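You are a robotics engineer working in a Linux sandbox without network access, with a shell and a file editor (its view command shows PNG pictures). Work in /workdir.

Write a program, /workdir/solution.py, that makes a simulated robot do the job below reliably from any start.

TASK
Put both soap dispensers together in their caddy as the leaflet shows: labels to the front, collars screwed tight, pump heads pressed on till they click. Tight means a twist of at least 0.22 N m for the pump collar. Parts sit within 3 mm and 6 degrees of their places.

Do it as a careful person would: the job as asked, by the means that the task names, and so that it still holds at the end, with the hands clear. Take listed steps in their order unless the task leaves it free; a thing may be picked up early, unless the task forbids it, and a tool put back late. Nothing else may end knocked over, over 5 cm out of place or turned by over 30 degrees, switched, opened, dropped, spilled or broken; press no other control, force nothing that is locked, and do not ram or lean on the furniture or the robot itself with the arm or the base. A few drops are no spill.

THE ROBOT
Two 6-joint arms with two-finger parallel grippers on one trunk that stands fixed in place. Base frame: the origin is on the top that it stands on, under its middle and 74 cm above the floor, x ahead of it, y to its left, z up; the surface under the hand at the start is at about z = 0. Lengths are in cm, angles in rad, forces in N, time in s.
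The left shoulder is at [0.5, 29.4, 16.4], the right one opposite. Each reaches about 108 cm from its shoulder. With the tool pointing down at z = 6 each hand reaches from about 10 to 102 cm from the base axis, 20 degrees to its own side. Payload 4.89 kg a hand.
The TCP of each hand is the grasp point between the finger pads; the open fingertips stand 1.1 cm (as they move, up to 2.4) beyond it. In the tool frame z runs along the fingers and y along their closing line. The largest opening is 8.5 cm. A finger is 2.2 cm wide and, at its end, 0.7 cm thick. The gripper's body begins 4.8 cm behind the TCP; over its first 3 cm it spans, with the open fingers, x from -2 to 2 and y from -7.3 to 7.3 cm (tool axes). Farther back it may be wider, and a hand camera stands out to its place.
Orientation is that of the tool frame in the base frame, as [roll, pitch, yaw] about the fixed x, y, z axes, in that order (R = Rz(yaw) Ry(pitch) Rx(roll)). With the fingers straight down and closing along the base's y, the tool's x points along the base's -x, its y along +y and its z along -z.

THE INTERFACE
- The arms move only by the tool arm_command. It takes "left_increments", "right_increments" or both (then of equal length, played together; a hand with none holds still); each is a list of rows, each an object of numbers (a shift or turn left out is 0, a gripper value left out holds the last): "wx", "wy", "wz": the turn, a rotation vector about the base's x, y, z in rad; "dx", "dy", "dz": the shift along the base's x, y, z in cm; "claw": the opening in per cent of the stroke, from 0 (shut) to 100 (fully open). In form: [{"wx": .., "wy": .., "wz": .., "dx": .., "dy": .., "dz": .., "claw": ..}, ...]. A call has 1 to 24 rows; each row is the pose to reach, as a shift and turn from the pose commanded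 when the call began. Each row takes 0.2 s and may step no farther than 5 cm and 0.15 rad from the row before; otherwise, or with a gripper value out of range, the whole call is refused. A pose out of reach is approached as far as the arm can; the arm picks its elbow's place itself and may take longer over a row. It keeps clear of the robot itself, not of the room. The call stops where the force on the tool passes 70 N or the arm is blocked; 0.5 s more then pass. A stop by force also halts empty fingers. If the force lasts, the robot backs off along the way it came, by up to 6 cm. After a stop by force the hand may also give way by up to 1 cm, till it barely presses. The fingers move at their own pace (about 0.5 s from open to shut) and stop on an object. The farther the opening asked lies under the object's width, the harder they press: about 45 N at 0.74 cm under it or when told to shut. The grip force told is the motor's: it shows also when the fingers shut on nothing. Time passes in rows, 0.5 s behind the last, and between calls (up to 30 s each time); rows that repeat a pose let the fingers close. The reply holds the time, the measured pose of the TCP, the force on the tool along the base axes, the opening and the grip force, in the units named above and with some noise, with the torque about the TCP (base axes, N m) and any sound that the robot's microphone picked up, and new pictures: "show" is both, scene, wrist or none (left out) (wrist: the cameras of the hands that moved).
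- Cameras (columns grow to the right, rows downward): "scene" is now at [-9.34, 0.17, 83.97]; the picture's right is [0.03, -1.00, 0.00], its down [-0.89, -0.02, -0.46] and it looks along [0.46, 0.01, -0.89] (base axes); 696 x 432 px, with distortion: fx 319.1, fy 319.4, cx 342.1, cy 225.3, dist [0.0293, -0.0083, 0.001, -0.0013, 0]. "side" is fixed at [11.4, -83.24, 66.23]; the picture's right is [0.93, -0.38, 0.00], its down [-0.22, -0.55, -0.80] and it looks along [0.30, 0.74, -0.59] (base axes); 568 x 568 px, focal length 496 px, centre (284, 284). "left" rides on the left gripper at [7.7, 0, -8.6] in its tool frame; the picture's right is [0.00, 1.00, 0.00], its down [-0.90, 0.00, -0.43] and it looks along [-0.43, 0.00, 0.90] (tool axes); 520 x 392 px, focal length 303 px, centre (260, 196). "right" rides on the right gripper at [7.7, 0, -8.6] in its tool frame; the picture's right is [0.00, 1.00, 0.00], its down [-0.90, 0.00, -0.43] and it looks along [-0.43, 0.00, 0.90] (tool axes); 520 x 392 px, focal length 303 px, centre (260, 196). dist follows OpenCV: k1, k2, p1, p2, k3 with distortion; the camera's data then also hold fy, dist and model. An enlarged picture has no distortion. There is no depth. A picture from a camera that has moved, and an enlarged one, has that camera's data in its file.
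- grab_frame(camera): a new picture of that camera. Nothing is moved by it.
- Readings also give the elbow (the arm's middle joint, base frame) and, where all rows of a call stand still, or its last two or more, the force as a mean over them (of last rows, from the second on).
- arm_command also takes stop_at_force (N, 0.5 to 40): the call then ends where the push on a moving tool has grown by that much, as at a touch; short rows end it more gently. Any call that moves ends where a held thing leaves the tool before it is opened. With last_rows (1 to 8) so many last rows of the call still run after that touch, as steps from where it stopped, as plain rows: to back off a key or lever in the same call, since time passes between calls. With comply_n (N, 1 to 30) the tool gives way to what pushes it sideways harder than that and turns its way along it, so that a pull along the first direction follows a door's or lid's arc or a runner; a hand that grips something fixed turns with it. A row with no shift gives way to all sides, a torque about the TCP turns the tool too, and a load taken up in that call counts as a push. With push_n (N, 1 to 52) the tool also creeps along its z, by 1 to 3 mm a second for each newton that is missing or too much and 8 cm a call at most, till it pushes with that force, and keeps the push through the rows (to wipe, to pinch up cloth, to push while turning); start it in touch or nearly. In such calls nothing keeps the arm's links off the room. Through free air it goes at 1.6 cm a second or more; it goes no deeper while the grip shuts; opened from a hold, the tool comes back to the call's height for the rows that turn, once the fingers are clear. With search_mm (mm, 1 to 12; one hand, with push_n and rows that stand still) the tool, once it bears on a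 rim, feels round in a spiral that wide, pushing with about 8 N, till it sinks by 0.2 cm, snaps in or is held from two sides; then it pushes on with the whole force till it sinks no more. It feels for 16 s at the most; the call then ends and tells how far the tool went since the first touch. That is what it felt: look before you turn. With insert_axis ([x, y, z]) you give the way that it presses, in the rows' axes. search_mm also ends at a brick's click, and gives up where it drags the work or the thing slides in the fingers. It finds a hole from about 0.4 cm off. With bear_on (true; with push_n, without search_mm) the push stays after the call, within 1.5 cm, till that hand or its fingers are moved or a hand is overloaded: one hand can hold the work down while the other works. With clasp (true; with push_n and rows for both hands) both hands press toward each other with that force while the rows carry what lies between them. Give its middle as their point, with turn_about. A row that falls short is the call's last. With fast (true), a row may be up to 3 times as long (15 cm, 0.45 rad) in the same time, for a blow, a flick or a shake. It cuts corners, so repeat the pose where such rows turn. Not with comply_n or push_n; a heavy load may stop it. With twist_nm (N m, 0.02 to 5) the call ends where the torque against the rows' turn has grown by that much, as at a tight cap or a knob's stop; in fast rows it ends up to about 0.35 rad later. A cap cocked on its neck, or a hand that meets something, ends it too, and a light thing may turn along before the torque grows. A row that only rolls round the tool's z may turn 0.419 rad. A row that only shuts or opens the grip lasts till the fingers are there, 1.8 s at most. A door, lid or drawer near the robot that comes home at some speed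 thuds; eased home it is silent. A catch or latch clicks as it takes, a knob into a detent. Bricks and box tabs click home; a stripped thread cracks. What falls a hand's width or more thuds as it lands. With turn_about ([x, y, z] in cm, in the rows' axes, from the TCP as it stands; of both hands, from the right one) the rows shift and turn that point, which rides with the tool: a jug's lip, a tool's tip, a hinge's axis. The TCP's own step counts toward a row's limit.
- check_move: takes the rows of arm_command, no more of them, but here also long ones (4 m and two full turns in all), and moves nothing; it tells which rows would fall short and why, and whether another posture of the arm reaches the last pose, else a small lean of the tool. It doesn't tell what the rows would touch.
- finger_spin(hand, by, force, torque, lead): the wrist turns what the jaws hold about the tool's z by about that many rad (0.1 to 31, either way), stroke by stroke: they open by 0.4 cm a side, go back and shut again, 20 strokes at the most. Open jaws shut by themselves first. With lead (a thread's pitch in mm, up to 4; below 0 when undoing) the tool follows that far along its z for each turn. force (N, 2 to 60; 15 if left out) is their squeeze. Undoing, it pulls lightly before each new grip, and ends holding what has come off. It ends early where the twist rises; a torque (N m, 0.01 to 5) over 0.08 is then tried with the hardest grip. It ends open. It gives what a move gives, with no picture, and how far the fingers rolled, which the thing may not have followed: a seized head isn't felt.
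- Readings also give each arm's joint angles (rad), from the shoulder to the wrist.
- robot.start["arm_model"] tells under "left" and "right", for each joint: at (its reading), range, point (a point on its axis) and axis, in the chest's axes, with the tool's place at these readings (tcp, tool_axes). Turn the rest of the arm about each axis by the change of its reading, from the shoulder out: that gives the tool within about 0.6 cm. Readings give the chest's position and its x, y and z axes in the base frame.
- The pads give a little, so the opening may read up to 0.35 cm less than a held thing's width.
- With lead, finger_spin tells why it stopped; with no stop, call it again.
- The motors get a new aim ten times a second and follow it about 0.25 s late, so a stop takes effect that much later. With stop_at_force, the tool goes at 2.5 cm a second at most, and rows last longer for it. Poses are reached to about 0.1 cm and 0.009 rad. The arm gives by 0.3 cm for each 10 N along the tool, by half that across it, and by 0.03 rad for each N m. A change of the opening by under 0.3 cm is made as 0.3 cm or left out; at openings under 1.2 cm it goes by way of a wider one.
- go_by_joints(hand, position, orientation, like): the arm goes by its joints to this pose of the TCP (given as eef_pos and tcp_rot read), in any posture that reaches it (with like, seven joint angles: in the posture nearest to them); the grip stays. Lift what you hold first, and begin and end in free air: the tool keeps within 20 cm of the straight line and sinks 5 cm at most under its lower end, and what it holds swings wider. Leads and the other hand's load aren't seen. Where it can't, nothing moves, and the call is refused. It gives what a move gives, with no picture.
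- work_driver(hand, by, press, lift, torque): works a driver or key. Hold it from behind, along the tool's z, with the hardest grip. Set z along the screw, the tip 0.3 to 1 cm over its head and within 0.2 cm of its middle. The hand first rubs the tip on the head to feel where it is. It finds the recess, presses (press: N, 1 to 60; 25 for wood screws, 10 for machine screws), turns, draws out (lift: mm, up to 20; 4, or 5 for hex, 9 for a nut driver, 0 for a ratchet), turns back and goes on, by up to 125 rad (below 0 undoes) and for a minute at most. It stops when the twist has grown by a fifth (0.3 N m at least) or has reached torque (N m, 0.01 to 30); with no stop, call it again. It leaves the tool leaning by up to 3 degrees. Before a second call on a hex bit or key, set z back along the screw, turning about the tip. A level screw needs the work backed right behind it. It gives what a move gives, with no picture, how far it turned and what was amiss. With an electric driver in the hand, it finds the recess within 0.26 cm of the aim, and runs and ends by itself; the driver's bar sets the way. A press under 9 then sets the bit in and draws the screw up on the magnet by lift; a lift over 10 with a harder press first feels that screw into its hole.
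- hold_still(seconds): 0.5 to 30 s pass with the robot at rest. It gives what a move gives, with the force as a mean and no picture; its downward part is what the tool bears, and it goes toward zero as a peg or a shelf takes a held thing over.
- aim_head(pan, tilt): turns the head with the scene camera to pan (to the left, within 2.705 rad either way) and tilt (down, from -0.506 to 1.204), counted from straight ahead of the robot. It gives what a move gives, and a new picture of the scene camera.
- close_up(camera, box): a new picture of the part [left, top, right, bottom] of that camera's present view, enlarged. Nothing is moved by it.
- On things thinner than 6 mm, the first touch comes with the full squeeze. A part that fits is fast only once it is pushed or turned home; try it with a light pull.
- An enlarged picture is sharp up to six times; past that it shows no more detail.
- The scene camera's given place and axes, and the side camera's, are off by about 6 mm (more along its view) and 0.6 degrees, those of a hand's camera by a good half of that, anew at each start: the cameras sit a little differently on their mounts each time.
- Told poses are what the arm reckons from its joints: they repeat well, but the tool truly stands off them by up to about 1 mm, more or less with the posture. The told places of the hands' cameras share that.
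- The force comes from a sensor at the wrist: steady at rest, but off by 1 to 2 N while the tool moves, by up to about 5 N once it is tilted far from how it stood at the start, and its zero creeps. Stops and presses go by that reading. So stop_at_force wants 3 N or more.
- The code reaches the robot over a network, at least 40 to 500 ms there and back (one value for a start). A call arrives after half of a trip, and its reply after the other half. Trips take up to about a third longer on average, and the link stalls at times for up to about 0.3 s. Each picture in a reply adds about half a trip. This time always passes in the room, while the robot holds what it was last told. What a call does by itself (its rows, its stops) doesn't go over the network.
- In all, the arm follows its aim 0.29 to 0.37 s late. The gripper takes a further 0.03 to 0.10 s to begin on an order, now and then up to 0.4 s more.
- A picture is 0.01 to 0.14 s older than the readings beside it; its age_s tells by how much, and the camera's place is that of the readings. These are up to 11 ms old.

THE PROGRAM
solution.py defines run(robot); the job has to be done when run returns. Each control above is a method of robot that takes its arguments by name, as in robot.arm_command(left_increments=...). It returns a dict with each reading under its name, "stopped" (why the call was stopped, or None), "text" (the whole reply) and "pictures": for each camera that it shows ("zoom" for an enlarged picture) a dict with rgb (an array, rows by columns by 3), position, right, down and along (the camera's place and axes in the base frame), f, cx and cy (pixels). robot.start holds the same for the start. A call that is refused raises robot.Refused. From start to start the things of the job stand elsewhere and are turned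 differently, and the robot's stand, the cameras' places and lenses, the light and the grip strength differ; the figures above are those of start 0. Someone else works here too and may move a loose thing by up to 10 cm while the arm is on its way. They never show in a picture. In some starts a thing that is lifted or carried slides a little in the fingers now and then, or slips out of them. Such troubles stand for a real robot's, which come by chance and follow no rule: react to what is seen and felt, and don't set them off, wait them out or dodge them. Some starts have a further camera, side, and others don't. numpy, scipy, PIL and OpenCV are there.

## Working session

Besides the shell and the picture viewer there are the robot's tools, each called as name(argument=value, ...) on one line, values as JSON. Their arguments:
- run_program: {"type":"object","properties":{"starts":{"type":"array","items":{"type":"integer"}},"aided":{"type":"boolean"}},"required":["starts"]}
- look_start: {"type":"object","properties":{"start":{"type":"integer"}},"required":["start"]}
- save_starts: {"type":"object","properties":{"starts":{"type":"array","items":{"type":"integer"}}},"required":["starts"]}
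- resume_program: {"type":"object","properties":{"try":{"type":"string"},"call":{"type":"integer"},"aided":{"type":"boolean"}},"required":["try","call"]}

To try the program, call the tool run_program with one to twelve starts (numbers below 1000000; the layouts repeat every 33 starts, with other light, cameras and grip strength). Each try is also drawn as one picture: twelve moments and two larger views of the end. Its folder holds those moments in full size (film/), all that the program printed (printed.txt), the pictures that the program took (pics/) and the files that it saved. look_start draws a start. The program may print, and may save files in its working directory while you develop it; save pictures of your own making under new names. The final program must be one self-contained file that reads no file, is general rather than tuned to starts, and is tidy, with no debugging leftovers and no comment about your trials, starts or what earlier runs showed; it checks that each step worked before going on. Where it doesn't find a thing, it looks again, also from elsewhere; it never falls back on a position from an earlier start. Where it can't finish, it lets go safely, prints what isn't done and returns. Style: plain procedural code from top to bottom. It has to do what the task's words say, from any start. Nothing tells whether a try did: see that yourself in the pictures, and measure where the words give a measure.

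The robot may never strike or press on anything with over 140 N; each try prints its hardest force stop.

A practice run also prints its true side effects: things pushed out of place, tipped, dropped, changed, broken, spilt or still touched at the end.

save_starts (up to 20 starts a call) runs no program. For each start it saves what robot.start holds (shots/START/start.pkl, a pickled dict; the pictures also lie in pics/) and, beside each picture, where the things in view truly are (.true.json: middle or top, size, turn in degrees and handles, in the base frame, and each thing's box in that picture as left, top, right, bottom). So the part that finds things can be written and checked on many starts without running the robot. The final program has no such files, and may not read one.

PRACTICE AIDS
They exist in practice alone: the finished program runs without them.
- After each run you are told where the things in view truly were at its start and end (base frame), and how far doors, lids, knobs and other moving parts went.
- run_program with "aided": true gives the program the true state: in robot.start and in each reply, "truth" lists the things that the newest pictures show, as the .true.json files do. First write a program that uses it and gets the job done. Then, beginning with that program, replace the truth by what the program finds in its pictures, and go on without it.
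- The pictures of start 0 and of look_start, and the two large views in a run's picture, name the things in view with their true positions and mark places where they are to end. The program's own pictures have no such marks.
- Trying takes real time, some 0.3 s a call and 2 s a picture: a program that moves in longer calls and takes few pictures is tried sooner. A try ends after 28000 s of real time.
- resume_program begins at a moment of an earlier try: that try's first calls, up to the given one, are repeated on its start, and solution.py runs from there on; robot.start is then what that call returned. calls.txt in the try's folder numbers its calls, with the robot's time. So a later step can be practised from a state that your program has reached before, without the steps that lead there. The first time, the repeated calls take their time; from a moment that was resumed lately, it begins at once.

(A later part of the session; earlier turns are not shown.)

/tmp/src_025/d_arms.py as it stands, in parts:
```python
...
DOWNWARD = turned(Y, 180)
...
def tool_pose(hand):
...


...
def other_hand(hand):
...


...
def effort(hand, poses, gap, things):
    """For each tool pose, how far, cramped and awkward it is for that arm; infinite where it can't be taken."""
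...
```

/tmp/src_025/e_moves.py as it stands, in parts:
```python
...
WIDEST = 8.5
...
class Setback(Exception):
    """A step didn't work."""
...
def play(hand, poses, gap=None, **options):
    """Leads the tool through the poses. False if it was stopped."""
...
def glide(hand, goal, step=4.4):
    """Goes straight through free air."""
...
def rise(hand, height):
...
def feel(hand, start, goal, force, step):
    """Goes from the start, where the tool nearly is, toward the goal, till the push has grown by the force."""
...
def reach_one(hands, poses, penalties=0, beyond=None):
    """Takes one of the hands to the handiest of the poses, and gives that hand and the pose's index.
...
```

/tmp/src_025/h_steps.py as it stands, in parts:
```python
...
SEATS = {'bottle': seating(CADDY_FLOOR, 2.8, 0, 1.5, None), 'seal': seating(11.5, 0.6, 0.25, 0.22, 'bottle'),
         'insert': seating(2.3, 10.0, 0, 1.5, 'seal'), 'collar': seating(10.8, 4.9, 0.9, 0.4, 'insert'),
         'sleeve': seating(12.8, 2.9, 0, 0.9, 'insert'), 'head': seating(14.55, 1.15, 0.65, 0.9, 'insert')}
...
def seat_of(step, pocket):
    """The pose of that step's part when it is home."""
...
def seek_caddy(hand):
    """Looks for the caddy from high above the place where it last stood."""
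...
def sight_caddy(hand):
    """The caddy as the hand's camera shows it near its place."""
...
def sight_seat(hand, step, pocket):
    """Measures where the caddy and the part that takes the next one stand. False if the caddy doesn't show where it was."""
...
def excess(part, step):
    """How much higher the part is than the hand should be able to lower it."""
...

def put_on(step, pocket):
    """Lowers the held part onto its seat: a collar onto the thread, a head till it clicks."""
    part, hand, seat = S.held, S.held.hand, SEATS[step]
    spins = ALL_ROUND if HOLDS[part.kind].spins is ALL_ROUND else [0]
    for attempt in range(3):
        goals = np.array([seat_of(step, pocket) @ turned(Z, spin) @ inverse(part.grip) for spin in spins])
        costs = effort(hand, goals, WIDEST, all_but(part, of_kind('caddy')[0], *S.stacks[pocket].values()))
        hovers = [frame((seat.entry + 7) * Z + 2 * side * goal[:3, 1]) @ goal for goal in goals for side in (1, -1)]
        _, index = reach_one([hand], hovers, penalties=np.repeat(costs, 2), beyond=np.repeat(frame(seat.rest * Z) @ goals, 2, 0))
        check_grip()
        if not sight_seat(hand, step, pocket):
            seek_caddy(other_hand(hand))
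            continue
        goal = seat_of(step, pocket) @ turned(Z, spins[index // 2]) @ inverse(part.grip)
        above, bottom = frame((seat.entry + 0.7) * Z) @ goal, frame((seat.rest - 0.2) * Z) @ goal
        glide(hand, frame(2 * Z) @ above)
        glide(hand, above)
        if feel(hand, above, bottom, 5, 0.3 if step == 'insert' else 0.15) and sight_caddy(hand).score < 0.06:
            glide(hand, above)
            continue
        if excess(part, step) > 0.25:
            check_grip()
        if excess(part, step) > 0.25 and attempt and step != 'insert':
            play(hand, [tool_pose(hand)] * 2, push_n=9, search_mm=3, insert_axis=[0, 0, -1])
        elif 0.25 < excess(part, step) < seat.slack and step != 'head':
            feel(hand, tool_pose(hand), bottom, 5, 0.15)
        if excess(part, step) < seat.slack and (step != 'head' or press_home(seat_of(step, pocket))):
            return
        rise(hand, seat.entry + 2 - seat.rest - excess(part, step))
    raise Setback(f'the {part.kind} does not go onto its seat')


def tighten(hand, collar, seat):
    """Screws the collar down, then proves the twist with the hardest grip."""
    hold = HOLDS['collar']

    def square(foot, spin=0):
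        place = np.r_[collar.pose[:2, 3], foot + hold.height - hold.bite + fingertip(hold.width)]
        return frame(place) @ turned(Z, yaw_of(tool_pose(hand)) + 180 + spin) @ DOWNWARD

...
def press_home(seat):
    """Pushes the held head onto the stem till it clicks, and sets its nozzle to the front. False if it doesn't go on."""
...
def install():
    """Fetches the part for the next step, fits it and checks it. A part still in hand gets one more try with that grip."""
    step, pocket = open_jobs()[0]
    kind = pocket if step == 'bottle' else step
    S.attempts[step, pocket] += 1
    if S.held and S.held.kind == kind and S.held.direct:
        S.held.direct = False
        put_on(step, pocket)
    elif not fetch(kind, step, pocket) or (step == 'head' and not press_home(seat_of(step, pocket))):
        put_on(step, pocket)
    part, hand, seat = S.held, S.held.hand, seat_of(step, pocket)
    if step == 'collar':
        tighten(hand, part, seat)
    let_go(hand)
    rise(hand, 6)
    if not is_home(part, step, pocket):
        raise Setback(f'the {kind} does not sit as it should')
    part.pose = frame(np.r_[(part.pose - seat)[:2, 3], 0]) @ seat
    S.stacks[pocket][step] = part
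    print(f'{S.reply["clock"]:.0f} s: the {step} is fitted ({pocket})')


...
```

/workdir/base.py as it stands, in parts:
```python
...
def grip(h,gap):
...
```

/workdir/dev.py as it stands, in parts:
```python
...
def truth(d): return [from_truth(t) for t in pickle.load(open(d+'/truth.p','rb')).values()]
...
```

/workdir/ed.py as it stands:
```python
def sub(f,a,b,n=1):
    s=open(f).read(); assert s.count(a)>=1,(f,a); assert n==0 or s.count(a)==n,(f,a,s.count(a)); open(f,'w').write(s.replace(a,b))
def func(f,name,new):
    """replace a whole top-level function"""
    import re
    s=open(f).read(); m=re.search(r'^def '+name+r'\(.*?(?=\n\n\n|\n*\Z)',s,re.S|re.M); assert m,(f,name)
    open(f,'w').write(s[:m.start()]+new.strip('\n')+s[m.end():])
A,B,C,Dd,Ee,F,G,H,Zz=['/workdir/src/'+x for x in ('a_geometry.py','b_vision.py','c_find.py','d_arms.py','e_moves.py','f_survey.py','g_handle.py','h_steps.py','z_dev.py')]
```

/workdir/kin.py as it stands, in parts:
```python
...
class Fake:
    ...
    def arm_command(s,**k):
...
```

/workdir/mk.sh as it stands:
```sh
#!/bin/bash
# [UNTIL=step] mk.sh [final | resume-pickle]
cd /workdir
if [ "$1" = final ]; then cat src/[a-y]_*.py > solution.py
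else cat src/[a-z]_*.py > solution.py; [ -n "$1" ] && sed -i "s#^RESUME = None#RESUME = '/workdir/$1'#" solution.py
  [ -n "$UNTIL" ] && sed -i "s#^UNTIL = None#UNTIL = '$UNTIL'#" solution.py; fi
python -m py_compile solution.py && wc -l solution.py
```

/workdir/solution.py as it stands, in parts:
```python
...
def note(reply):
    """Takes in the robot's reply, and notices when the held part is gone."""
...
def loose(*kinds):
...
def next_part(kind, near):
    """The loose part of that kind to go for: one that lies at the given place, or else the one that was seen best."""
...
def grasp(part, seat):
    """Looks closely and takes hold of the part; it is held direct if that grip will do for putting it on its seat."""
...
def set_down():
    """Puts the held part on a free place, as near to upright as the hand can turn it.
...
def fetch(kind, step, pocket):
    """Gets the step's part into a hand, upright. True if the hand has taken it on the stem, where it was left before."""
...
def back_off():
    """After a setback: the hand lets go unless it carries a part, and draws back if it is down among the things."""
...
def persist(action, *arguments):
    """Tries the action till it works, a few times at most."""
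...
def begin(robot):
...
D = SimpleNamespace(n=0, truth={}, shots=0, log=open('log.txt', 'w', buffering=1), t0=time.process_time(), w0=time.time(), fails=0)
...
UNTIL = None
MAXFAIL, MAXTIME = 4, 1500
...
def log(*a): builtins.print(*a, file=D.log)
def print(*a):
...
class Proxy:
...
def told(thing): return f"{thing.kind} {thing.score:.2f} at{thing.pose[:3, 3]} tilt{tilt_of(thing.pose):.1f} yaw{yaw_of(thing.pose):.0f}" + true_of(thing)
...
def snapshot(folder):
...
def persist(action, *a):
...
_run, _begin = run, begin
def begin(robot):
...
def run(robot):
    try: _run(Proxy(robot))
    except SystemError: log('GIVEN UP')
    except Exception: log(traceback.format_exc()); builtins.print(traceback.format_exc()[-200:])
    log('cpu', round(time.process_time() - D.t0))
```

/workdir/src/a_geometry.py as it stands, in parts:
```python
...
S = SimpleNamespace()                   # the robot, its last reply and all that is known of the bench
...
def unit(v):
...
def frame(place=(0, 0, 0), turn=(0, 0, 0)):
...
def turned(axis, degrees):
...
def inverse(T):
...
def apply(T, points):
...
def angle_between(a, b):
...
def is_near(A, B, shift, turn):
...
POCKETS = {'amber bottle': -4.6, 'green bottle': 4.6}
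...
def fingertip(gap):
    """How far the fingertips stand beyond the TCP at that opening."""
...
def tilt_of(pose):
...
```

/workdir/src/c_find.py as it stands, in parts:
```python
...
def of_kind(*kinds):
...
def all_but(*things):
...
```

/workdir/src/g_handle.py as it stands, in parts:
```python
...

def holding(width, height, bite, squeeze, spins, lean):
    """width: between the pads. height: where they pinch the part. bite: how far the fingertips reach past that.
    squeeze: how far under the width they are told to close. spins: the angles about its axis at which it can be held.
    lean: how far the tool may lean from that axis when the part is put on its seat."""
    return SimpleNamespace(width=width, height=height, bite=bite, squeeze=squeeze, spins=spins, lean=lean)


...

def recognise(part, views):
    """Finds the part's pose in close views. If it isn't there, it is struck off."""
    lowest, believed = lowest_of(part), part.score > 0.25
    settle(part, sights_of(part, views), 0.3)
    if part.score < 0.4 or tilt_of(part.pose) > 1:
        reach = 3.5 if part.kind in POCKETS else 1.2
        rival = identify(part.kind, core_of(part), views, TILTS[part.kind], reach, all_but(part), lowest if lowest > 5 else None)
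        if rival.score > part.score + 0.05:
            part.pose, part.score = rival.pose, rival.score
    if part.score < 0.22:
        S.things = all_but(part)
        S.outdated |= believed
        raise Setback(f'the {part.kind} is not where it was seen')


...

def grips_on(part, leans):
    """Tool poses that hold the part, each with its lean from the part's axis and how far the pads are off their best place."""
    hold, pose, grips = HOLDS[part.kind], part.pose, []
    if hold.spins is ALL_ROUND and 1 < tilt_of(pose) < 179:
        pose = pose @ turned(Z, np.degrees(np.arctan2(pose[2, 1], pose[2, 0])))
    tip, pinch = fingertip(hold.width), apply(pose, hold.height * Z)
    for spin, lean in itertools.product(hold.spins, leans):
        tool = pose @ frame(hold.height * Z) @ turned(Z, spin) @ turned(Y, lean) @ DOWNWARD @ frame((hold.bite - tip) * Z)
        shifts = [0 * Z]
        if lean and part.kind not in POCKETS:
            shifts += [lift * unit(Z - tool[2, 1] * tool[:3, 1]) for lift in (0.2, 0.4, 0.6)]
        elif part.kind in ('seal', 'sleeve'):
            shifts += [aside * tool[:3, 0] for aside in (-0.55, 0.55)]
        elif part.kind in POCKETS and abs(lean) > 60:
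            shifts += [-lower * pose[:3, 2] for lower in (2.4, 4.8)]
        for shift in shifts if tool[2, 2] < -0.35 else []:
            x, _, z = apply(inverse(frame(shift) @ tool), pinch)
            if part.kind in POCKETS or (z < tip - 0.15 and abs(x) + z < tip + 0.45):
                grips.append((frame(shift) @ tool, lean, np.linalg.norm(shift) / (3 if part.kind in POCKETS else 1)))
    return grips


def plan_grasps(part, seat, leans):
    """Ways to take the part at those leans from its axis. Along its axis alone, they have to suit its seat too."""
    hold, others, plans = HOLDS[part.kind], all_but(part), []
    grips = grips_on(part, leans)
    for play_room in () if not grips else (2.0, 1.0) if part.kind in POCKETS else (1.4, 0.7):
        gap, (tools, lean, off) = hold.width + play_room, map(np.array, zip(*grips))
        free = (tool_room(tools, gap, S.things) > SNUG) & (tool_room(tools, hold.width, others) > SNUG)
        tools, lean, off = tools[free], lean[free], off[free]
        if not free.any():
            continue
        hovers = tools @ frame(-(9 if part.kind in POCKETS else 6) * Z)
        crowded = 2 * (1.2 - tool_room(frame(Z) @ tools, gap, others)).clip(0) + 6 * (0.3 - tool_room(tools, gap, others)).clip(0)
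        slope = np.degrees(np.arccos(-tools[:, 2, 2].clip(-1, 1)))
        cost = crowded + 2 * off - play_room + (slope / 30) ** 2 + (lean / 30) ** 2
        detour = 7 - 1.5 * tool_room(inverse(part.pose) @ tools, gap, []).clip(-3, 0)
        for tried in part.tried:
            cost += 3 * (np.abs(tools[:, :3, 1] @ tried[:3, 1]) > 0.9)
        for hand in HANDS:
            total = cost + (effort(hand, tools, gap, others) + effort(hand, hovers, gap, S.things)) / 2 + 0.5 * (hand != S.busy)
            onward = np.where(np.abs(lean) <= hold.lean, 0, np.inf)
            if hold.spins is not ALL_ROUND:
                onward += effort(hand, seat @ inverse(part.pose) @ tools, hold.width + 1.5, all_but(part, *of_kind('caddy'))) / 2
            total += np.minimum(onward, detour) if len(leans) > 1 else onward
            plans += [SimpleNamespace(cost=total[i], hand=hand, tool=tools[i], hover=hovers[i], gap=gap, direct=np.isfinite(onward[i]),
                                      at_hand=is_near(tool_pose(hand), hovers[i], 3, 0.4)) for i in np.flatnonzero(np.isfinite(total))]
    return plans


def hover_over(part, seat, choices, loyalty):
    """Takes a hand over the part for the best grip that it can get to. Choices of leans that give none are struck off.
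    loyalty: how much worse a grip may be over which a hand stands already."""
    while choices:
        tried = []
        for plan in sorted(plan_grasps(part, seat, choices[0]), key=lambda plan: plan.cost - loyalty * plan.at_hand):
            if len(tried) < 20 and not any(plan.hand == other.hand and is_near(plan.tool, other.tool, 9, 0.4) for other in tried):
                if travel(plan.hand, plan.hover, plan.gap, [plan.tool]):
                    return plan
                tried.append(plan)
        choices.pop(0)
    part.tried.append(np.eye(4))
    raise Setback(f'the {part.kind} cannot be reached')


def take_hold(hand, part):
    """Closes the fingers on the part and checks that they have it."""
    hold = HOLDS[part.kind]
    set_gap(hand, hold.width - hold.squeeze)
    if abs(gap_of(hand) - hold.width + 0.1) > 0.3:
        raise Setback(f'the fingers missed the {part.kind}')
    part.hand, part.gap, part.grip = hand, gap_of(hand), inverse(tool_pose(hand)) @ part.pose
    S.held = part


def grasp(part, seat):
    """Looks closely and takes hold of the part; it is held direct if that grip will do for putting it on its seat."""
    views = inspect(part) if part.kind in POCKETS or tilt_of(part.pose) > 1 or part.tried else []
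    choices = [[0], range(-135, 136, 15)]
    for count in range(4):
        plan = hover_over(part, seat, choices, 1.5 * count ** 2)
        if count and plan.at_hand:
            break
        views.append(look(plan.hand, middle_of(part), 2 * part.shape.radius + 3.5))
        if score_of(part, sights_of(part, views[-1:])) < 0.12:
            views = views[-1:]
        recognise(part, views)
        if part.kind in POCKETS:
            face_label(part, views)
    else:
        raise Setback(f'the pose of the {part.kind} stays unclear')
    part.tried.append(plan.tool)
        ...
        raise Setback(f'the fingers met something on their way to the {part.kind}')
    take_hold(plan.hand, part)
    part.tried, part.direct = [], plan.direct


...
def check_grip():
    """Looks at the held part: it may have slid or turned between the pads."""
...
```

```bash
cd /workdir && python - <<'EOF'
from ed import *
func(H,'put_on','''
def put_on(step, pocket):
    """Lowers the held part onto its seat: a collar onto the thread, a head till it clicks.
    A hand that leans too far to see the seat has the other hand look for it."""
    part, hand, seat = S.held, S.held.hand, SEATS[step]
    spins = ALL_ROUND if HOLDS[part.kind].round else [0]
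    is_blind = angle_between(part.grip[:3, 2], -Z) > 35
    if is_blind:
        seek_caddy(other_hand(hand))
    for attempt in range(3):
        goals = np.array([seat_of(step, pocket) @ turned(Z, spin) @ inverse(part.grip) for spin in spins])
        costs = effort(hand, goals, WIDEST, all_but(part, of_kind('caddy')[0], *S.stacks[pocket].values()))
        hovers = [frame((seat.entry + 7) * Z + 2 * side * goal[:3, 1]) @ goal for goal in goals for side in (1, -1)]
        _, index = reach_one([hand], hovers, penalties=np.repeat(costs, 2), beyond=np.repeat(frame(seat.rest * Z) @ goals, 2, 0))
        check_grip()
        if not is_blind and not sight_seat(hand, step, pocket):
            seek_caddy(other_hand(hand))
            continue
        goal = seat_of(step, pocket) @ turned(Z, spins[index // 2]) @ inverse(part.grip)
        aside = np.cross(goal[:3, 1], Z) * (0, -0.6, 0.6)[attempt] * (step == 'insert')
        above, bottom = frame((seat.entry + 0.7) * Z + aside) @ goal, frame((seat.rest - 0.2) * Z) @ goal
        glide(hand, frame(2 * Z) @ above)
        glide(hand, above)
        if feel(hand, above, bottom, 5, 0.3 if step == 'insert' else 0.15) and not is_blind and sight_caddy(hand).score < 0.06:
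            glide(hand, above)
            continue
        if excess(part, step) > 0.25:
            check_grip()
        if excess(part, step) > 0.25 and attempt and step != 'insert':
            play(hand, [tool_pose(hand)] * 2, push_n=9, search_mm=3, insert_axis=[0, 0, -1])
        elif 0.25 < excess(part, step) < seat.slack and step != 'head':
            feel(hand, tool_pose(hand), bottom, 5, 0.15)
        if excess(part, step) < seat.slack and (step != 'head' or press_home(seat_of(step, pocket))):
            return
        rise(hand, seat.entry + 2 - seat.rest - excess(part, step))
    raise Setback(f'the {part.kind} does not go onto its seat')
''')
sub(H,"        S.held.direct = False\n","        S.held.direct = kind == 'insert'\n")
sub(H,'''A part still in hand gets one more try with that grip."""''','''
    A part still in hand gets one more try with that grip; an insert, which would roll away, is not put down at all."""''')
sub(H,'fits it and checks it. \n','fits it and checks it.\n')
s=open(G).read()
a=s.index('def holding('); b=s.index('def recognise(')
s=s[:a]+'''def holding(width, at, bite, squeeze, spins, lean=-1):
    """width: between the pads. at: the frame on the part at whose origin they pinch it. bite: how far the fingertips reach past that.
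    squeeze: how far under the width they are told to close. spins: the angles about that frame's z at which it can be held.
    lean: how far the tool may lean from that axis when the part is put on its seat."""
    return SimpleNamespace(width=width, at=at, bite=bite, squeeze=squeeze, spins=spins, lean=lean, round=spins is ALL_ROUND)


ALL_ROUND, SQUARE, ANY_LEAN = range(0, 360, 15), range(0, 360, 90), range(-135, 136, 15)
HOLDS = {'amber bottle': holding(5.4, frame(7 * Z), 1.5, 1.0, SQUARE, 30),
         'green bottle': holding(5.4, frame(7 * Z), 1.5, 1.0, SQUARE, 30),
         'seal': holding(2.78, frame(0.71 * Z), 0.45, 0.55, ALL_ROUND, 15),
         'insert': holding(0.77, frame(11.8 * Z), 1.25, 0.77, ALL_ROUND, 75),
         'collar': holding(3.5, frame(Z), 0.7, 0.7, ALL_ROUND, 15),
         'sleeve': holding(1.5, frame(0.6 * Z), 0.35, 0.6, ALL_ROUND, 15),
         'head': holding(2.6, frame(1.6 * Z), 0.75, 1.0, (0, 180, 25, -25, 155, 205), 15)}
# Further holds, to turn a fallen part over or to get it into the open.
MAKESHIFTS = {'seal': [holding(2.1, frame(0.25 * Z), 0.35, 0.55, ALL_ROUND)],
              'insert': [holding(1.5, frame(8.2 * Z), 0.5, 0.7, ALL_ROUND), holding(0.53, frame(5 * Z), 0.4, 0.53, ALL_ROUND)],
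              'head': [holding(2.6, frame(1.6 * Z), 0.5, 1.0, [side + spin for side in (90, 270) for spin in (-50, -40, -30, 30, 40, 50)]),
                       holding(1.5, frame(0.5 * Z), 0.5, 0.7, ALL_ROUND),
                       holding(0.78, frame((2.9, 0, 1.65)), 0.5, 0.78, (0, 180))]}


'''+s[b:]
open(G,'w').write(s)
func(G,'grips_on','''
def grips_on(part, hold, leans):
    """Tool poses that hold the part, each with its lean from the part's axis and how far the pads are off their best place."""
    pose, grips = part.pose @ hold.at, []
    if hold.round and 1 < tilt_of(pose) < 179:
        pose = pose @ turned(Z, np.degrees(np.arctan2(pose[2, 1], pose[2, 0])))
    tip = fingertip(hold.width)
    for spin, lean in itertools.product(hold.spins, leans):
        tool = pose @ turned(Z, spin) @ turned(Y, lean) @ DOWNWARD @ frame((hold.bite - tip) * Z)
        shifts = [0 * Z]
        if lean and part.kind not in POCKETS:
            shifts += [lift * unit(Z - tool[2, 1] * tool[:3, 1]) for lift in (0.2, 0.4, 0.6, 0.8)]
        elif part.kind in ('seal', 'sleeve'):
            shifts += [aside * tool[:3, 0] for aside in (-0.55, 0.55)]
        elif part.kind in POCKETS and abs(lean) > 60:
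            shifts += [-lower * pose[:3, 2] for lower in (2.4, 4.8)]
        for shift in shifts if tool[2, 2] < -0.35 else []:
            x, _, z = apply(inverse(frame(shift) @ tool), pose[:3, 3])
            if part.kind in POCKETS or (z < tip - 0.15 and abs(x) + z < tip + 0.6):
                grips.append((frame(shift) @ tool, lean, np.linalg.norm(shift) / (3 if part.kind in POCKETS else 1)))
    return grips
''')
sub(G,'''def plan_grasps(part, seat, leans):
    """Ways to take the part at those leans from its axis. Along its axis alone, they have to suit its seat too."""
    hold, others, plans = HOLDS[part.kind], all_but(part), []
    grips = grips_on(part, leans)
''','''def plan_grasps(part, seat, hold, leans):
    """Ways to take the part by that hold at those leans from its axis. Along its axis alone, they have to suit its seat too."""
    grips, others, plans = grips_on(part, hold, leans), all_but(part), []
''')
sub(G,"            if hold.spins is not ALL_ROUND:\n","            if not hold.round:\n")
sub(G,"""            plans += [SimpleNamespace(cost=total[i], hand=hand, tool=tools[i], hover=hovers[i], gap=gap, direct=np.isfinite(onward[i]),
                                      at_hand=is_near(tool_pose(hand), hovers[i], 3, 0.4)) for i in np.flatnonzero(np.isfinite(total))]""",
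"""            plans += [SimpleNamespace(cost=total[i], hand=hand, tool=tools[i], hover=hovers[i], gap=gap, hold=hold,
                                      direct=np.isfinite(onward[i]), at_hand=is_near(tool_pose(hand), hovers[i], 3, 0.4))
                      for i in np.flatnonzero(np.isfinite(total))]""")
sub(G,"Choices of leans that give none are struck off.","Choices of hold and leans that give none are struck off.")
sub(G,"plan_grasps(part, seat, choices[0])","plan_grasps(part, seat, *choices[0])")
sub(G,'''def take_hold(hand, part):
    """Closes the fingers on the part and checks that they have it."""
    hold = HOLDS[part.kind]
''','''def take_hold(hand, part, hold):
    """Closes the fingers on the part and checks that they have it."""
''')
sub(G,"    choices = [[0], range(-135, 136, 15)]\n","    choices = [(HOLDS[part.kind], [0])] + [(hold, ANY_LEAN) for hold in (HOLDS[part.kind], *MAKESHIFTS.get(part.kind, []))]\n")
sub(G,"take_hold(plan.hand, part)","take_hold(plan.hand, part, plan.hold)")
sub(H,"foot + hold.height - hold.bite","foot + hold.at[2, 3] - hold.bite")
EOF
grep -n "ALL_ROUND\|hold.height" src/h_steps.py src/g_handle.py; cat kin.py | head -60
```

```text
src/h_steps.py:80:    spins = ALL_ROUND if HOLDS[part.kind].round else [0]
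src/g_handle.py:9:    return SimpleNamespace(width=width, at=at, bite=bite, squeeze=squeeze, spins=spins, lean=lean, round=spins is ALL_ROUND)
src/g_handle.py:12:ALL_ROUND, SQUARE, ANY_LEAN = range(0, 360, 15), range(0, 360, 90), range(-135, 136, 15)
src/g_handle.py:15:         'seal': holding(2.78, frame(0.71 * Z), 0.45, 0.55, ALL_ROUND, 15),
src/g_handle.py:16:         'insert': holding(0.77, frame(11.8 * Z), 1.25, 0.77, ALL_ROUND, 75),
src/g_handle.py:17:         'collar': holding(3.5, frame(Z), 0.7, 0.7, ALL_ROUND, 15),
src/g_handle.py:18:         'sleeve': holding(1.5, frame(0.6 * Z), 0.35, 0.6, ALL_ROUND, 15),
src/g_handle.py:21:MAKESHIFTS = {'seal': [holding(2.1, frame(0.25 * Z), 0.35, 0.55, ALL_ROUND)],
src/g_handle.py:22:              'insert': [holding(1.5, frame(8.2 * Z), 0.5, 0.7, ALL_ROUND), holding(0.53, frame(5 * Z), 0.4, 0.53, ALL_ROUND)],
src/g_handle.py:24:                       holding(1.5, frame(0.5 * Z), 0.5, 0.7, ALL_ROUND),
"""Kinematic dry run of the planner on true layouts (no vision, no contact)."""
import sys,warnings; warnings.simplefilter('ignore'); from dev import *
from tab import things as true_things
class Refused(Exception): pass
class Fake:
    Refused=Refused
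    def __init__(s,start): s.start=start; s.r=dict(start); s.rows=0; s.minroom=9
    def check_move(s,**k): return {'text':'every row is in reach'}
    def arm_command(s,**k):
        hand='left' if 'left_increments' in k else 'right'; rows=k[hand+'_increments']; now=tool_pose(hand); r=dict(s.r)
        row=rows[-1]; T=nudged(now,np.array([row[a] for a in('dx','dy','dz')]),np.array([row[a] for a in('wx','wy','wz')]),now[:3,3])
        q,ok=postures(hand,T[None])
        if not ok[0]: s.bad.append(('unreach',hand,T[:3,3].round(1)))
        r[hand+'_eef_pos']=T[:3,3]; r[hand+'_tcp_rot']=Rotation.from_matrix(T[:3,:3]).as_euler('xyz'); j=np.zeros(7); j[TURNING]=q[0]; r[hand+'_joint angles']=j
        if 'claw' in rows[0]: r[hand+'_finger_gap']=rows[0]['claw']*.085
        r['clock']+=len(rows)*.2+.8; r['stopped']=None; r['text']=''; s.r=r; return r
def setup(n,rng):
    start=pickle.load(open(f'/workdir/shots/{n}/start.pkl','rb')); R=Fake(start); R.bad=[]; begin(R); TT=[]
    for t in true_things(n):
        th=from_truth(t)
        if th is None: continue
        if t['tilt']:
            h=rng.uniform(0,360); turn=turned(Z,h)@turned(Y,t['tilt'])@turned(Z,90*rng.integers(4)); P=resting(th.shape,turn,np.array(t['centre']),max(0,t['foot_top_z'][0])); th.pose=P
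        th.score=.5; TT.append(th)
    b=[t for t in TT if t.kind=='pump board']
    if not b: i=[t for t in TT if t.kind=='insert'][0]; b=[make_thing('pump board',frame(np.r_[np.mean([x.pose[:2,3] for x in TT if x.kind=='insert'],0)-(7.5,0),0])@turned(Z,180))]; TT+=b
    if not [t for t in TT if t.kind=='basket']: TT.append(make_thing('basket',frame(b[0].pose[:3,3]+(1,-30.5,0))@turned(Z,180)))
    return R,TT,b[0]
def take_hold(hand,part):
    set_gap(hand,HOLDS[part.kind].width-.1); part.hand,part.gap,part.grip=hand,gap_of(hand),inverse(tool_pose(hand))@part.pose; S.held=part
def stub():
    import dev
    g=vars(dev)
    g.update(look=lambda *a:None,recognise=lambda *a:None,face_label=lambda *a:True,label_signs=lambda *a:np.array([1.,-1,-1,-1]),check_grip=lambda:None,sight_seat=lambda *a:True,sight_caddy=lambda *a:SimpleNamespace(score=1),take_hold=take_hold,
      score_of=lambda *a:1,sights_of=lambda *a:[],eye_pose=lambda v:frame((30,0,40)),tighten=lambda h,c,s:setattr(S,'held',None),press_home=lambda *a:True,fit=lambda t,*a:setattr(t,'score',.5) or 1,refit=lambda *a:1,fit_mount=lambda *a:[1],sights=lambda *a:[])
    def survey(): raise Setback('survey')
    g['survey']=survey
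    old=g['let_go']
    def let_go(hand):
        p=S.held; old(hand)
        if p and lowest_of(p)<.5 and p.kind!='insert' and tilt_of(p.pose)<22: p.pose=resting(p.shape,frame(turn=aligning(p.pose[:3,2],Z))@p.pose,middle_of(p),0)
    g['let_go']=let_go
    oldsd=g['set_down']
    def set_down(): p=S.held; S.sd.append(p.kind[:5]+'(%.0f,%.0f)%s'%(*p.pose[:2,3],p.hand[0])); oldsd(); S.sd[-1]+='%.0f'%tilt_of(p.pose)
    g['set_down']=set_down
    g['print']=lambda *a:(S.msgs.append(a[0]) if 'fitted' not in a[0] else None)
def why(hand,T,gap,things):
    q,ok=postures(hand,T[None])
    if not ok[0]: return 'unreach'+str(q[0].round(1))
    c,r,l=body_of(hand,T[None],q,gap); room=room_at(hand,T[None],q,gap,things)[0]; i=room.argmin(); j=i; i=i%len(r)
    d={t.kind:room_among([t],c[:,i:i+1],r[i:i+1])[0,0] for t in things}; k=min(d,key=d.get)
    return f'{room[j]:.2f} link{l[i]} r{r[i]} {k if j>=len(r) else "self"} q{q[0].round(1)}'
def explain(part,N=8):
    import builtins
    builtins.print(part.kind,part.pose[:3,3],tilt_of(part.pose),part.pose[:3,2])
    g=HOLDS[part.kind].width+.7; G=grips_on(part,range(-135,136,15)); rm=tool_room(np.array([x[0] for x in G]),g,S.things)
    for i in np.argsort(-rm)[:N]:
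        T,lean,lift=G[i]
        builtins.print('  lean',lean,lift,'z',T[:3,2].round(1),'x',T[:3,0].round(1),'room %.2f'%rm[i],' | '.join(why(h,T,g,all_but(part))+' HOV '+why(h,T@frame(-6*Z),g,S.things)[:30] for h in HANDS))
if __name__=='__main__':
```

```bash
cd /workdir && python - <<'EOF'
from ed import *
sub(Zz,"UNTIL = None\n","UNTIL = None\nSCENE = None\n")
sub(Zz,"""    try: _run(Proxy(robot))
""","""    try: (globals()[SCENE] if SCENE else _run)(Proxy(robot))
""")
s=open(Zz).read()
s+='''
def truth_list(): return list(D.truth.values() if isinstance(D.truth, dict) else D.truth)
def drop(robot):
    global seat_of, MAXFAIL
    begin(robot); MAXFAIL = 99
    seat_of = lambda step, pocket: of_kind('caddy')[0].pose @ frame((0, POCKETS[pocket], SEATS[step].height))
    rng = np.random.default_rng(int(abs(robot.start['pictures']['left']['rgb'].astype(int).sum()) % 99991))
    if not persist(survey): return
    S.stacks['amber bottle'] = {'x%d' % i: b for i, b in enumerate(of_kind(*POCKETS))}
    kinds = ['head', 'head', 'sleeve', 'collar', 'seal', 'insert']
    for kind in kinds:
        try:
            part = next_part(kind, np.eye(4)); grasp(part, seat_of(kind, 'amber bottle')); h = rng.uniform(1.5, 9) + (11 if kind == 'insert' else 0)
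            rise(part.hand, h); hand = part.hand
            S.held, S.things = None, all_but(part)
            way = np.r_[rng.normal(size=2), 0.6]; way[0] = -abs(way[0])
            here = tool_pose(hand)
            note(S.robot.arm_command(**{hand + '_increments': [dict(zip(('dx', 'dy', 'dz'), (unit(way) * 1.5 * k).tolist()), **({'claw': (part.gap + 1) / .085} if k > 1 else {})) for k in range(1, 6)]}))
            log('DROPPED', kind, 'from', round(h, 1), here[:3, 3]); rise(hand, 4)
        except Setback as e: log('DROP FAILED', kind, e); S.held = None; back_off()
    S.outdated = True
    def one(kind):
        fetch(kind, kind, 'amber bottle'); part = S.held; rise(part.hand, 3); check_grip(); log('GOT', told(part))
        part.direct = False; set_down(); S.stacks['amber bottle'][str(D.n)] = part
    persist(survey)
    for t in truth_list(): log('TRUTH', t['name'], np.round(t['centre'], 1), t.get('tilt'))
    for kind in ('sleeve', 'collar', 'seal', 'head', 'insert'):
        odd = [t for t in loose(kind) if tilt_of(t.pose) > 8 and not (kind == 'sleeve' and tilt_of(t.pose) > 170)]
        for part in loose(kind):
            if not any(part is o for o in odd) and part.score > 0.25: S.stacks['amber bottle'][str(id(part))] = part
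        for _ in range(len(loose(kind))):
            t0 = S.reply['clock']; log('=====', 'RECOVER', kind, [round(tilt_of(t.pose)) for t in loose(kind)])
            tilts = [round(tilt_of(t.pose)) for t in loose(kind)]
            for attempt in range(3):
                try:
                    if attempt: back_off()
                    one(kind); builtins.print('OK', kind, tilts, round(S.reply['clock'] - t0)); break
                except (Setback, S.robot.Refused) as e: log('##', e); snapshot('fail'); builtins.print(' ', e)
            else:
                builtins.print('FAILED', kind, tilts); break
            if S.reply['clock'] > 1100: return
'''
open(Zz,'w').write(s)
s=open('mk.sh').read()
s=s.replace('''  [ -n "$UNTIL" ]''','''  [ -n "$SCENE" ] && sed -i "s#^SCENE = None#SCENE = '$SCENE'#" solution.py
  [ -n "$UNTIL" ]''')
open('mk.sh','w').write(s)
EOF
SCENE=drop ./mk.sh; grep -n "^SCENE" solution.py
```

```text
1865 solution.py
1694:SCENE = 'drop'
```

run_program(starts=[267,276,279,282,283,285], aided=true)

```text
start 267: the program ran to its end; ended at 503 s after 313 calls; force stops 0; side effects: none; picture: runs/027_start267/film.png
truly, at the start (base frame, cm): soap caddy middle [35.5, 14.4, 1.8], turned -102.0 degrees; hand soap bottle middle [19.9, 40.8, 5.7], turned -94.0 degrees; neck seal middle [23.3, 22.6, 0.4], turned 36.0 degrees; pump insert middle [42.5, -5.6, 8.1], turned -91.0 degrees; stem sleeve middle [24.2, 17.1, 0.6], turned -30.0 degrees; dish soap bottle middle [33.0, 32.6, 6.7], turned 76.0 degrees; neck seal middle [22.8, 7.6, 0.4], turned 170.0 degrees; pump insert middle [42.2, -14.6, 8.1], turned -91.0 degrees; stem sleeve middle [26.3, -25.5, 0.6], turned 177.0 degrees; pump collar middle [27.0, -1.7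, 2.0], turned -91.0 degrees; pump head middle [33.6, -5.4, 2.1], turned -91.0 degrees; pump collar middle [26.7, -17.7, 2.0], turned -91.0 degrees; pump head middle [33.4, -14.4, 2.1], turned -91.0 degrees; leaflet middle [58.0, 13.6, 13.3], turned -91.0 degrees; pump board middle [34.8, -9.9, 5.7], turned -91.0 degrees; napkin middle [37.2, -38.3, 2.7], its own corners [[41.1, -38.1, 0.6], [45.0, -44.4, 2.5], [28.7, -51.2, 0.7], [29.4, -26.4, 4.4]], 36% lying open
truly, at the end (base frame, cm): soap caddy middle [35.5, 14.4, 1.8], turned -102.0 degrees; hand soap bottle middle [19.9, 40.8, 5.7], turned -94.0 degrees; neck seal middle [23.3, 22.6, 0.4], turned 36.0 degrees; pump insert middle [42.8, -7.3, 1.7], turned 81.0 degrees; stem sleeve middle [24.2, 17.1, 0.6], turned -30.0 degrees; dish soap bottle middle [33.0, 32.6, 6.7], turned 76.0 degrees; neck seal middle [29.3, 16.3, 0.4], turned -172.0 degrees; pump insert middle [42.2, -14.6, 8.1], turned -91.0 degrees; stem sleeve middle [26.1, -26.0, 0.6], turned 169.0 degrees; pump collar middle [26.1, -2.1, 2.0], turned -90.0 degrees; pump head middle [27.7, 10.9, 1.1], turned 24.0 degrees; pump collar middle [26.7, -17.7, 2.0], turned -91.0 degrees; pump head middle [19.7, 8.2, 1.1], turned -57.0 degrees; pump board middle [34.9, -9.9, 5.7], turned -91.0 degrees; bottle board middle [33.1, 38.9, 0.7], turned -104.0 degrees; leaflet middle [58.0, 13.6, 13.3], turned -91.0 degrees
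  the head is not where it was seen
OK head [180, 180] 242
OK head [90] 68

start 276: the program ran to its end; ended at 341 s after 213 calls; force stops 0; side effects: none; picture: runs/027_start276/film.png
truly, at the start (base frame, cm): soap caddy middle [33.9, 7.2, 1.8], turned -92.0 degrees; hand soap bottle middle [41.1, 39.2, 6.7], turned 3.0 degrees; neck seal middle [10.8, 25.2, 0.4], turned 116.0 degrees; pump insert middle [43.5, -10.5, 8.1], turned -90.0 degrees; stem sleeve middle [15.9, -6.5, 0.6], turned 48.0 degrees; dish soap bottle middle [19.3, 21.8, 5.7], turned -94.0 degrees; neck seal middle [39.8, 26.4, 1.4], turned -141.0 degrees; pump insert middle [43.5, -19.5, 8.1], turned -90.0 degrees; stem sleeve middle [26.0, 6.8, 0.6], turned 18.0 degrees; pump collar middle [28.0, -7.0, 2.0], turned -90.0 degrees; pump head middle [34.6, -10.5, 2.1], turned -90.0 degrees; pump collar middle [28.0, -23.0, 2.0], turned -90.0 degrees; pump head middle [34.6, -19.5, 2.1], turned -90.0 degrees; leaflet middle [59.8, 10.1, 13.3], turned -90.0 degrees; pump board middle [36.0, -15.0, 5.7], turned -90.0 degrees; napkin middle [37.2, -43.3, 2.7], its own corners [[41.1, -43.1, 0.6], [45.0, -49.4, 2.5], [28.7, -56.2, 0.7], [29.4, -31.4, 4.4]], 36% lying open
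truly, at the end (base frame, cm): soap caddy middle [33.9, 7.2, 1.8], turned -92.0 degrees; hand soap bottle middle [41.1, 39.2, 6.7], turned 3.0 degrees; neck seal middle [10.8, 25.2, 0.4], turned 116.0 degrees; pump insert middle [43.5, -10.5, 8.1], turned -90.0 degrees; stem sleeve middle [15.9, -6.5, 0.6], turned 48.0 degrees; dish soap bottle middle [19.3, 21.8, 5.7], turned -94.0 degrees; neck seal middle [38.8, 25.7, 1.4], turned -140.0 degrees; pump insert middle [17.2, 4.4, 0.9], turned -148.0 degrees; stem sleeve middle [24.4, 7.4, 0.6], turned 24.0 degrees; pump collar middle [28.0, -7.8, 2.0], turned -93.0 degrees; pump head middle [34.4, -8.1, 1.9], turned -93.0 degrees; pump collar middle [28.0, -23.1, 2.0], turned -90.0 degrees; pump head middle [32.9, -20.7, 1.9], turned -81.0 degrees; pump board middle [36.0, -15.0, 5.7], turned -90.0 degrees; leaflet middle [59.8, 10.1, 13.3], turned -90.0 degrees; bottle board middle [35.0, 34.0, 0.7], turned -90.0 degrees
  the head is not where it was seen
  the head is not where it was seen
  the head is not where it was seen
FAILED head [180]
OK insert [84] 40

start 279: the program ran to its end; ended at 451 s after 286 calls; force stops 0; side effects: none; picture: runs/027_start279/film.png
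truly, at the start (base frame, cm): soap caddy middle [36.9, 4.2, 1.8], turned -106.0 degrees; hand soap bottle middle [22.3, 24.6, 5.7], turned 97.0 degrees; neck seal middle [26.2, 9.9, 0.4], turned 68.0 degrees; pump insert middle [43.1, -15.3, 8.1], turned -89.0 degrees; stem sleeve middle [26.0, 5.8, 0.6], turned -7.0 degrees; dish soap bottle middle [38.6, 29.2, 6.7], turned 30.0 degrees; neck seal middle [49.5, 30.3, 0.4], turned 81.0 degrees; pump insert middle [43.2, -24.3, 8.1], turned -89.0 degrees; stem sleeve middle [39.5, -9.7, 1.6], turned -136.0 degrees; pump collar middle [27.6, -12.0, 2.0], turned -89.0 degrees; pump head middle [34.2, -15.4, 2.1], turned -89.0 degrees; pump collar middle [27.8, -28.0, 2.0], turned -89.0 degrees; pump head middle [34.4, -24.4, 2.1], turned -89.0 degrees; leaflet middle [58.5, 5.5, 13.3], turned -93.0 degrees; bottle board middle [35.5, 27.4, 0.7], turned -88.0 degrees; napkin middle [37.2, -48.3, 2.7], its own corners [[41.1, -48.1, 0.6], [45.0, -54.4, 2.5], [28.7, -61.2, 0.7], [29.4, -36.4, 4.4]], 36% lying open
truly, at the end (base frame, cm): soap caddy middle [36.9, 4.2, 1.8], turned -106.0 degrees; hand soap bottle middle [22.3, 24.6, 5.7], turned 97.0 degrees; neck seal middle [26.2, 9.9, 0.4], turned 68.0 degrees; pump insert middle [16.3, -12.1, 0.9], turned 84.0 degrees; stem sleeve middle [25.1, 5.2, 0.6], turned -10.0 degrees; dish soap bottle middle [38.6, 29.2, 6.7], turned 30.0 degrees; neck seal middle [48.7, 31.2, 0.4], turned 84.0 degrees; pump insert middle [43.4, -24.2, 8.1], turned -89.0 degrees; stem sleeve middle [18.0, 0.2, 0.6], turned -125.0 degrees; pump collar middle [27.5, -12.8, 2.0], turned -88.0 degrees; pump head middle [19.2, 9.8, 1.1], turned 125.0 degrees; pump collar middle [28.0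, -27.8, 2.0], turned -89.0 degrees; pump head middle [23.0, -4.1, 1.1], turned -35.0 degrees; pump board middle [35.9, -19.7, 5.7], turned -89.0 degrees; leaflet middle [58.5, 5.5, 13.3], turned -93.0 degrees; napkin middle [37.2, -48.3, 2.7], its own corners [[41.1, -48.1, 0.6], [45.0, -54.4, 2.5], [28.7, -61.2, 0.7], [29.4, -36.4, 4.4]], 36% lying open
OK sleeve [0] 51
  the fingers missed the head
OK head [77, 0] 62
OK head [69] 72
OK insert [83] 74

start 282: the program ran to its end; ended at 710 s after 379 calls; force stops 0; side effects: none; picture: runs/027_start282/film.png
truly, at the start (base frame, cm): soap caddy middle [33.7, -0.4, 1.8], turned -74.0 degrees; hand soap bottle middle [37.2, 16.1, 6.7], turned -163.0 degrees; neck seal middle [19.1, 14.0, 0.4], turned 163.0 degrees; pump insert middle [43.5, -20.5, 8.1], turned -90.0 degrees; stem sleeve middle [35.0, -35.0, 1.6], turned -154.0 degrees; dish soap bottle middle [25.9, 20.2, 6.7], turned -23.0 degrees; neck seal middle [60.4, 26.1, 0.4], turned 98.0 degrees; pump insert middle [43.5, -29.5, 8.1], turned -90.0 degrees; stem sleeve middle [21.4, 6.9, 0.6], turned 100.0 degrees; pump collar middle [28.0, -17.0, 2.0], turned -90.0 degrees; pump head middle [34.6, -20.5, 2.1], turned -90.0 degrees; pump collar middle [28.0, -33.0, 2.0], turned -90.0 degrees; pump head middle [34.6, -29.5, 2.1], turned -90.0 degrees; leaflet middle [58.9, -0.4, 13.3], turned -87.0 degrees; napkin middle [37.2, -53.3, 2.7], its own corners [[41.1, -53.1, 0.6], [45.0, -59.4, 2.5], [28.7, -66.2, 0.7], [29.4, -41.4, 4.4]], 36% lying open; linen basket middle [37.0, -55.5, 3.3], turned -90.0 degrees
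truly, at the end (base frame, cm): soap caddy middle [33.7, -0.4, 1.8], turned -74.0 degrees; hand soap bottle middle [37.2, 16.1, 6.7], turned -163.0 degrees; neck seal middle [18.7, 21.8, 0.4], turned -160.0 degrees; pump insert middle [43.5, -20.5, 8.1], turned -90.0 degrees; stem sleeve middle [34.0, -35.5, 1.6], turned -154.0 degrees; dish soap bottle middle [25.9, 20.2, 6.7], turned -23.0 degrees; neck seal middle [42.1, 5.9, 0.4], turned 56.0 degrees; pump insert middle [37.5, -32.1, 1.9], turned -74.0 degrees; stem sleeve middle [21.4, 6.9, 0.6], turned 100.0 degrees; pump collar middle [28.1, -15.5, 2.0], turned -89.0 degrees; pump head middle [19.7, -5.9, 1.1], turned -95.0 degrees; pump collar middle [28.0, -33.0, 2.0], turned -90.0 degrees; pump head middle [23.4, 0.8, 1.1], turned -148.0 degrees
  the seal is not where it was seen
  the seal is not where it was seen
OK seal [180] 271
OK head [27, 180] 48
  the head is not where it was seen
  the head is not where it was seen
OK head [180] 152
  the right arm was held up on its way
  the right arm was held up on its way
  the right arm was held up on its way
FAILED insert [85]

start 283: the program ran to its end; ended at 428 s after 236 calls; force stops 0; side effects: none; picture: runs/027_start283/film.png
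truly, at the start (base frame, cm): soap caddy middle [34.7, -2.4, 1.8], turned -93.0 degrees; hand soap bottle middle [32.5, 14.3, 6.7], turned -145.0 degrees; neck seal middle [45.1, 7.6, 0.4], turned -9.0 degrees; pump insert middle [42.8, -20.7, 8.1], turned -91.0 degrees; stem sleeve middle [21.5, -6.6, 0.6], turned -120.0 degrees; dish soap bottle middle [18.5, 4.8, 5.7], turned -38.0 degrees; neck seal middle [25.5, 22.8, 1.4], turned -106.0 degrees; pump insert middle [42.7, -29.7, 8.1], turned -91.0 degrees; stem sleeve middle [19.4, -12.9, 0.6], turned -103.0 degrees; pump collar middle [27.4, -16.9, 2.0], turned -91.0 degrees; pump head middle [34.0, -20.5, 2.1], turned -91.0 degrees; pump collar middle [27.1, -32.9, 2.0], turned -91.0 degrees; pump head middle [33.8, -29.5, 2.1], turned -91.0 degrees; leaflet middle [59.2, -0.2, 13.3], turned -93.0 degrees; napkin middle [37.3, -53.3, 2.7], its own corners [[41.1, -53.1, 0.6], [45.0, -59.4, 2.5], [28.7, -66.2, 0.7], [29.4, -41.4, 4.4]], 36% lying open; pump board middle [35.2, -25.0, 5.7], turned -91.0 degrees
truly, at the end (base frame, cm): soap caddy middle [34.7, -2.4, 1.8], turned -93.0 degrees; hand soap bottle middle [32.3, 14.3, 6.7], turned -145.0 degrees; neck seal middle [45.0, 6.3, 0.4], turned -12.0 degrees; pump insert middle [42.8, -20.7, 8.1], turned -91.0 degrees; stem sleeve middle [21.5, -6.6, 0.6], turned -120.0 degrees; dish soap bottle middle [18.5, 4.8, 5.7], turned -38.0 degrees; neck seal middle [25.5, 22.8, 1.4], turned -106.0 degrees; pump insert middle [43.7, -31.9, 1.7], turned -94.0 degrees; stem sleeve middle [18.6, -14.1, 0.6], turned -111.0 degrees; pump collar middle [27.4, -16.9, 2.0], turned -91.0 degrees; pump head middle [32.4, -19.6, 1.9], turned -86.0 degrees; pump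 collar middle [25.4, -34.1, 2.0], turned -85.0 degrees; pump head middle [28.7, -37.3, 1.2], turned -150.0 degrees; pump board middle [35.2, -25.0, 5.7], turned -91.0 degrees; leaflet middle [59.2, -0.2, 13.3], turned -93.0 degrees; napkin middle [37.3, -53.3, 2.7], its own corners [[41.1, -53.1, 0.6], [45.0, -59.4, 2.5], [28.7, -66.2, 0.7], [29.4, -41.4, 4.4]], 36% lying open
  the head is not where it was seen
  the head is not where it was seen
  the head is not where it was seen
FAILED head [0]
  the insert is not where it was seen
  the insert cannot be reached
  the insert cannot be reached
FAILED insert [85]

start 285: the program ran to its end; ended at 368 s after 228 calls; force stops 0; side effects: soap pump1 is still touched; picture: runs/027_start285/film.png
truly, at the start (base frame, cm): soap caddy middle [36.2, 10.7, 1.8], turned -84.0 degrees; hand soap bottle middle [21.9, 24.8, 5.7], turned -164.0 degrees; neck seal middle [25.9, 9.3, 0.4], turned 115.0 degrees; pump insert middle [43.5, -10.5, 8.1], turned -90.0 degrees; stem sleeve middle [15.9, 6.3, 0.6], turned -49.0 degrees; dish soap bottle middle [20.0, 34.2, 5.7], turned -122.0 degrees; neck seal middle [29.9, 36.9, 1.4], turned -15.0 degrees; pump insert middle [43.5, -19.5, 8.1], turned -90.0 degrees; stem sleeve middle [33.5, -29.8, 0.6], turned -25.0 degrees; pump collar middle [26.6, -9.3, 2.0], turned 163.0 degrees; pump head middle [36.2, -10.5, 2.1], turned -40.0 degrees; pump collar middle [28.0, -23.0, 2.0], turned -90.0 degrees; pump head middle [34.6, -19.5, 2.1], turned -90.0 degrees; leaflet middle [59.4, 10.0, 13.3], turned -95.0 degrees; bottle board middle [35.0, 34.0, 0.7], turned -90.0 degrees; pump board middle [36.0, -15.0, 5.7], turned -90.0 degrees
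truly, at the end (base frame, cm): soap caddy middle [36.2, 10.7, 1.8], turned -84.0 degrees; hand soap bottle middle [21.9, 24.8, 5.7], turned -164.0 degrees; neck seal middle [25.2, 9.8, 0.4], turned 113.0 degrees; pump insert middle [43.5, -10.5, 8.1], turned -101.0 degrees; stem sleeve middle [18.7, 13.7, 0.6], turned -51.0 degrees; dish soap bottle middle [20.1, 34.3, 5.7], turned -123.0 degrees; neck seal middle [29.9, 36.9, 1.4], turned -15.0 degrees; pump insert middle [43.5, -19.4, 28.1], turned -89.0 degrees; stem sleeve middle [33.5, -29.8, 0.6], turned -25.0 degrees; pump collar middle [26.6, -9.3, 2.0], turned 163.0 degrees; pump head middle [17.9, -1.4, 1.1], turned -5.0 degrees; pump collar middle [27.1, -23.1, 2.0], turned -87.0 degrees; pump head middle [31.4, -18.0, 2.0], turned 179.0 degrees; pump board middle [36.0, -15.0, 5.7], turned -90.0 degrees; napkin middle [37.2, -43.3, 2.7], its own corners [[41.1, -43.1, 0.6], [45.0, -49.4, 2.5], [28.7, -56.2, 0.7], [29.4, -31.4, 4.4]], 36% lying open; linen basket middle [37.0, -45.5, 3.3], turned -90.0 degrees
OK head [73, 91] 112
  the head is not where it was seen
  the head is not where it was seen
  the head is not where it was seen
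FAILED head [91]
  no clear way was found
  no clear way was found
  no clear way was found
FAILED insert [0]
```

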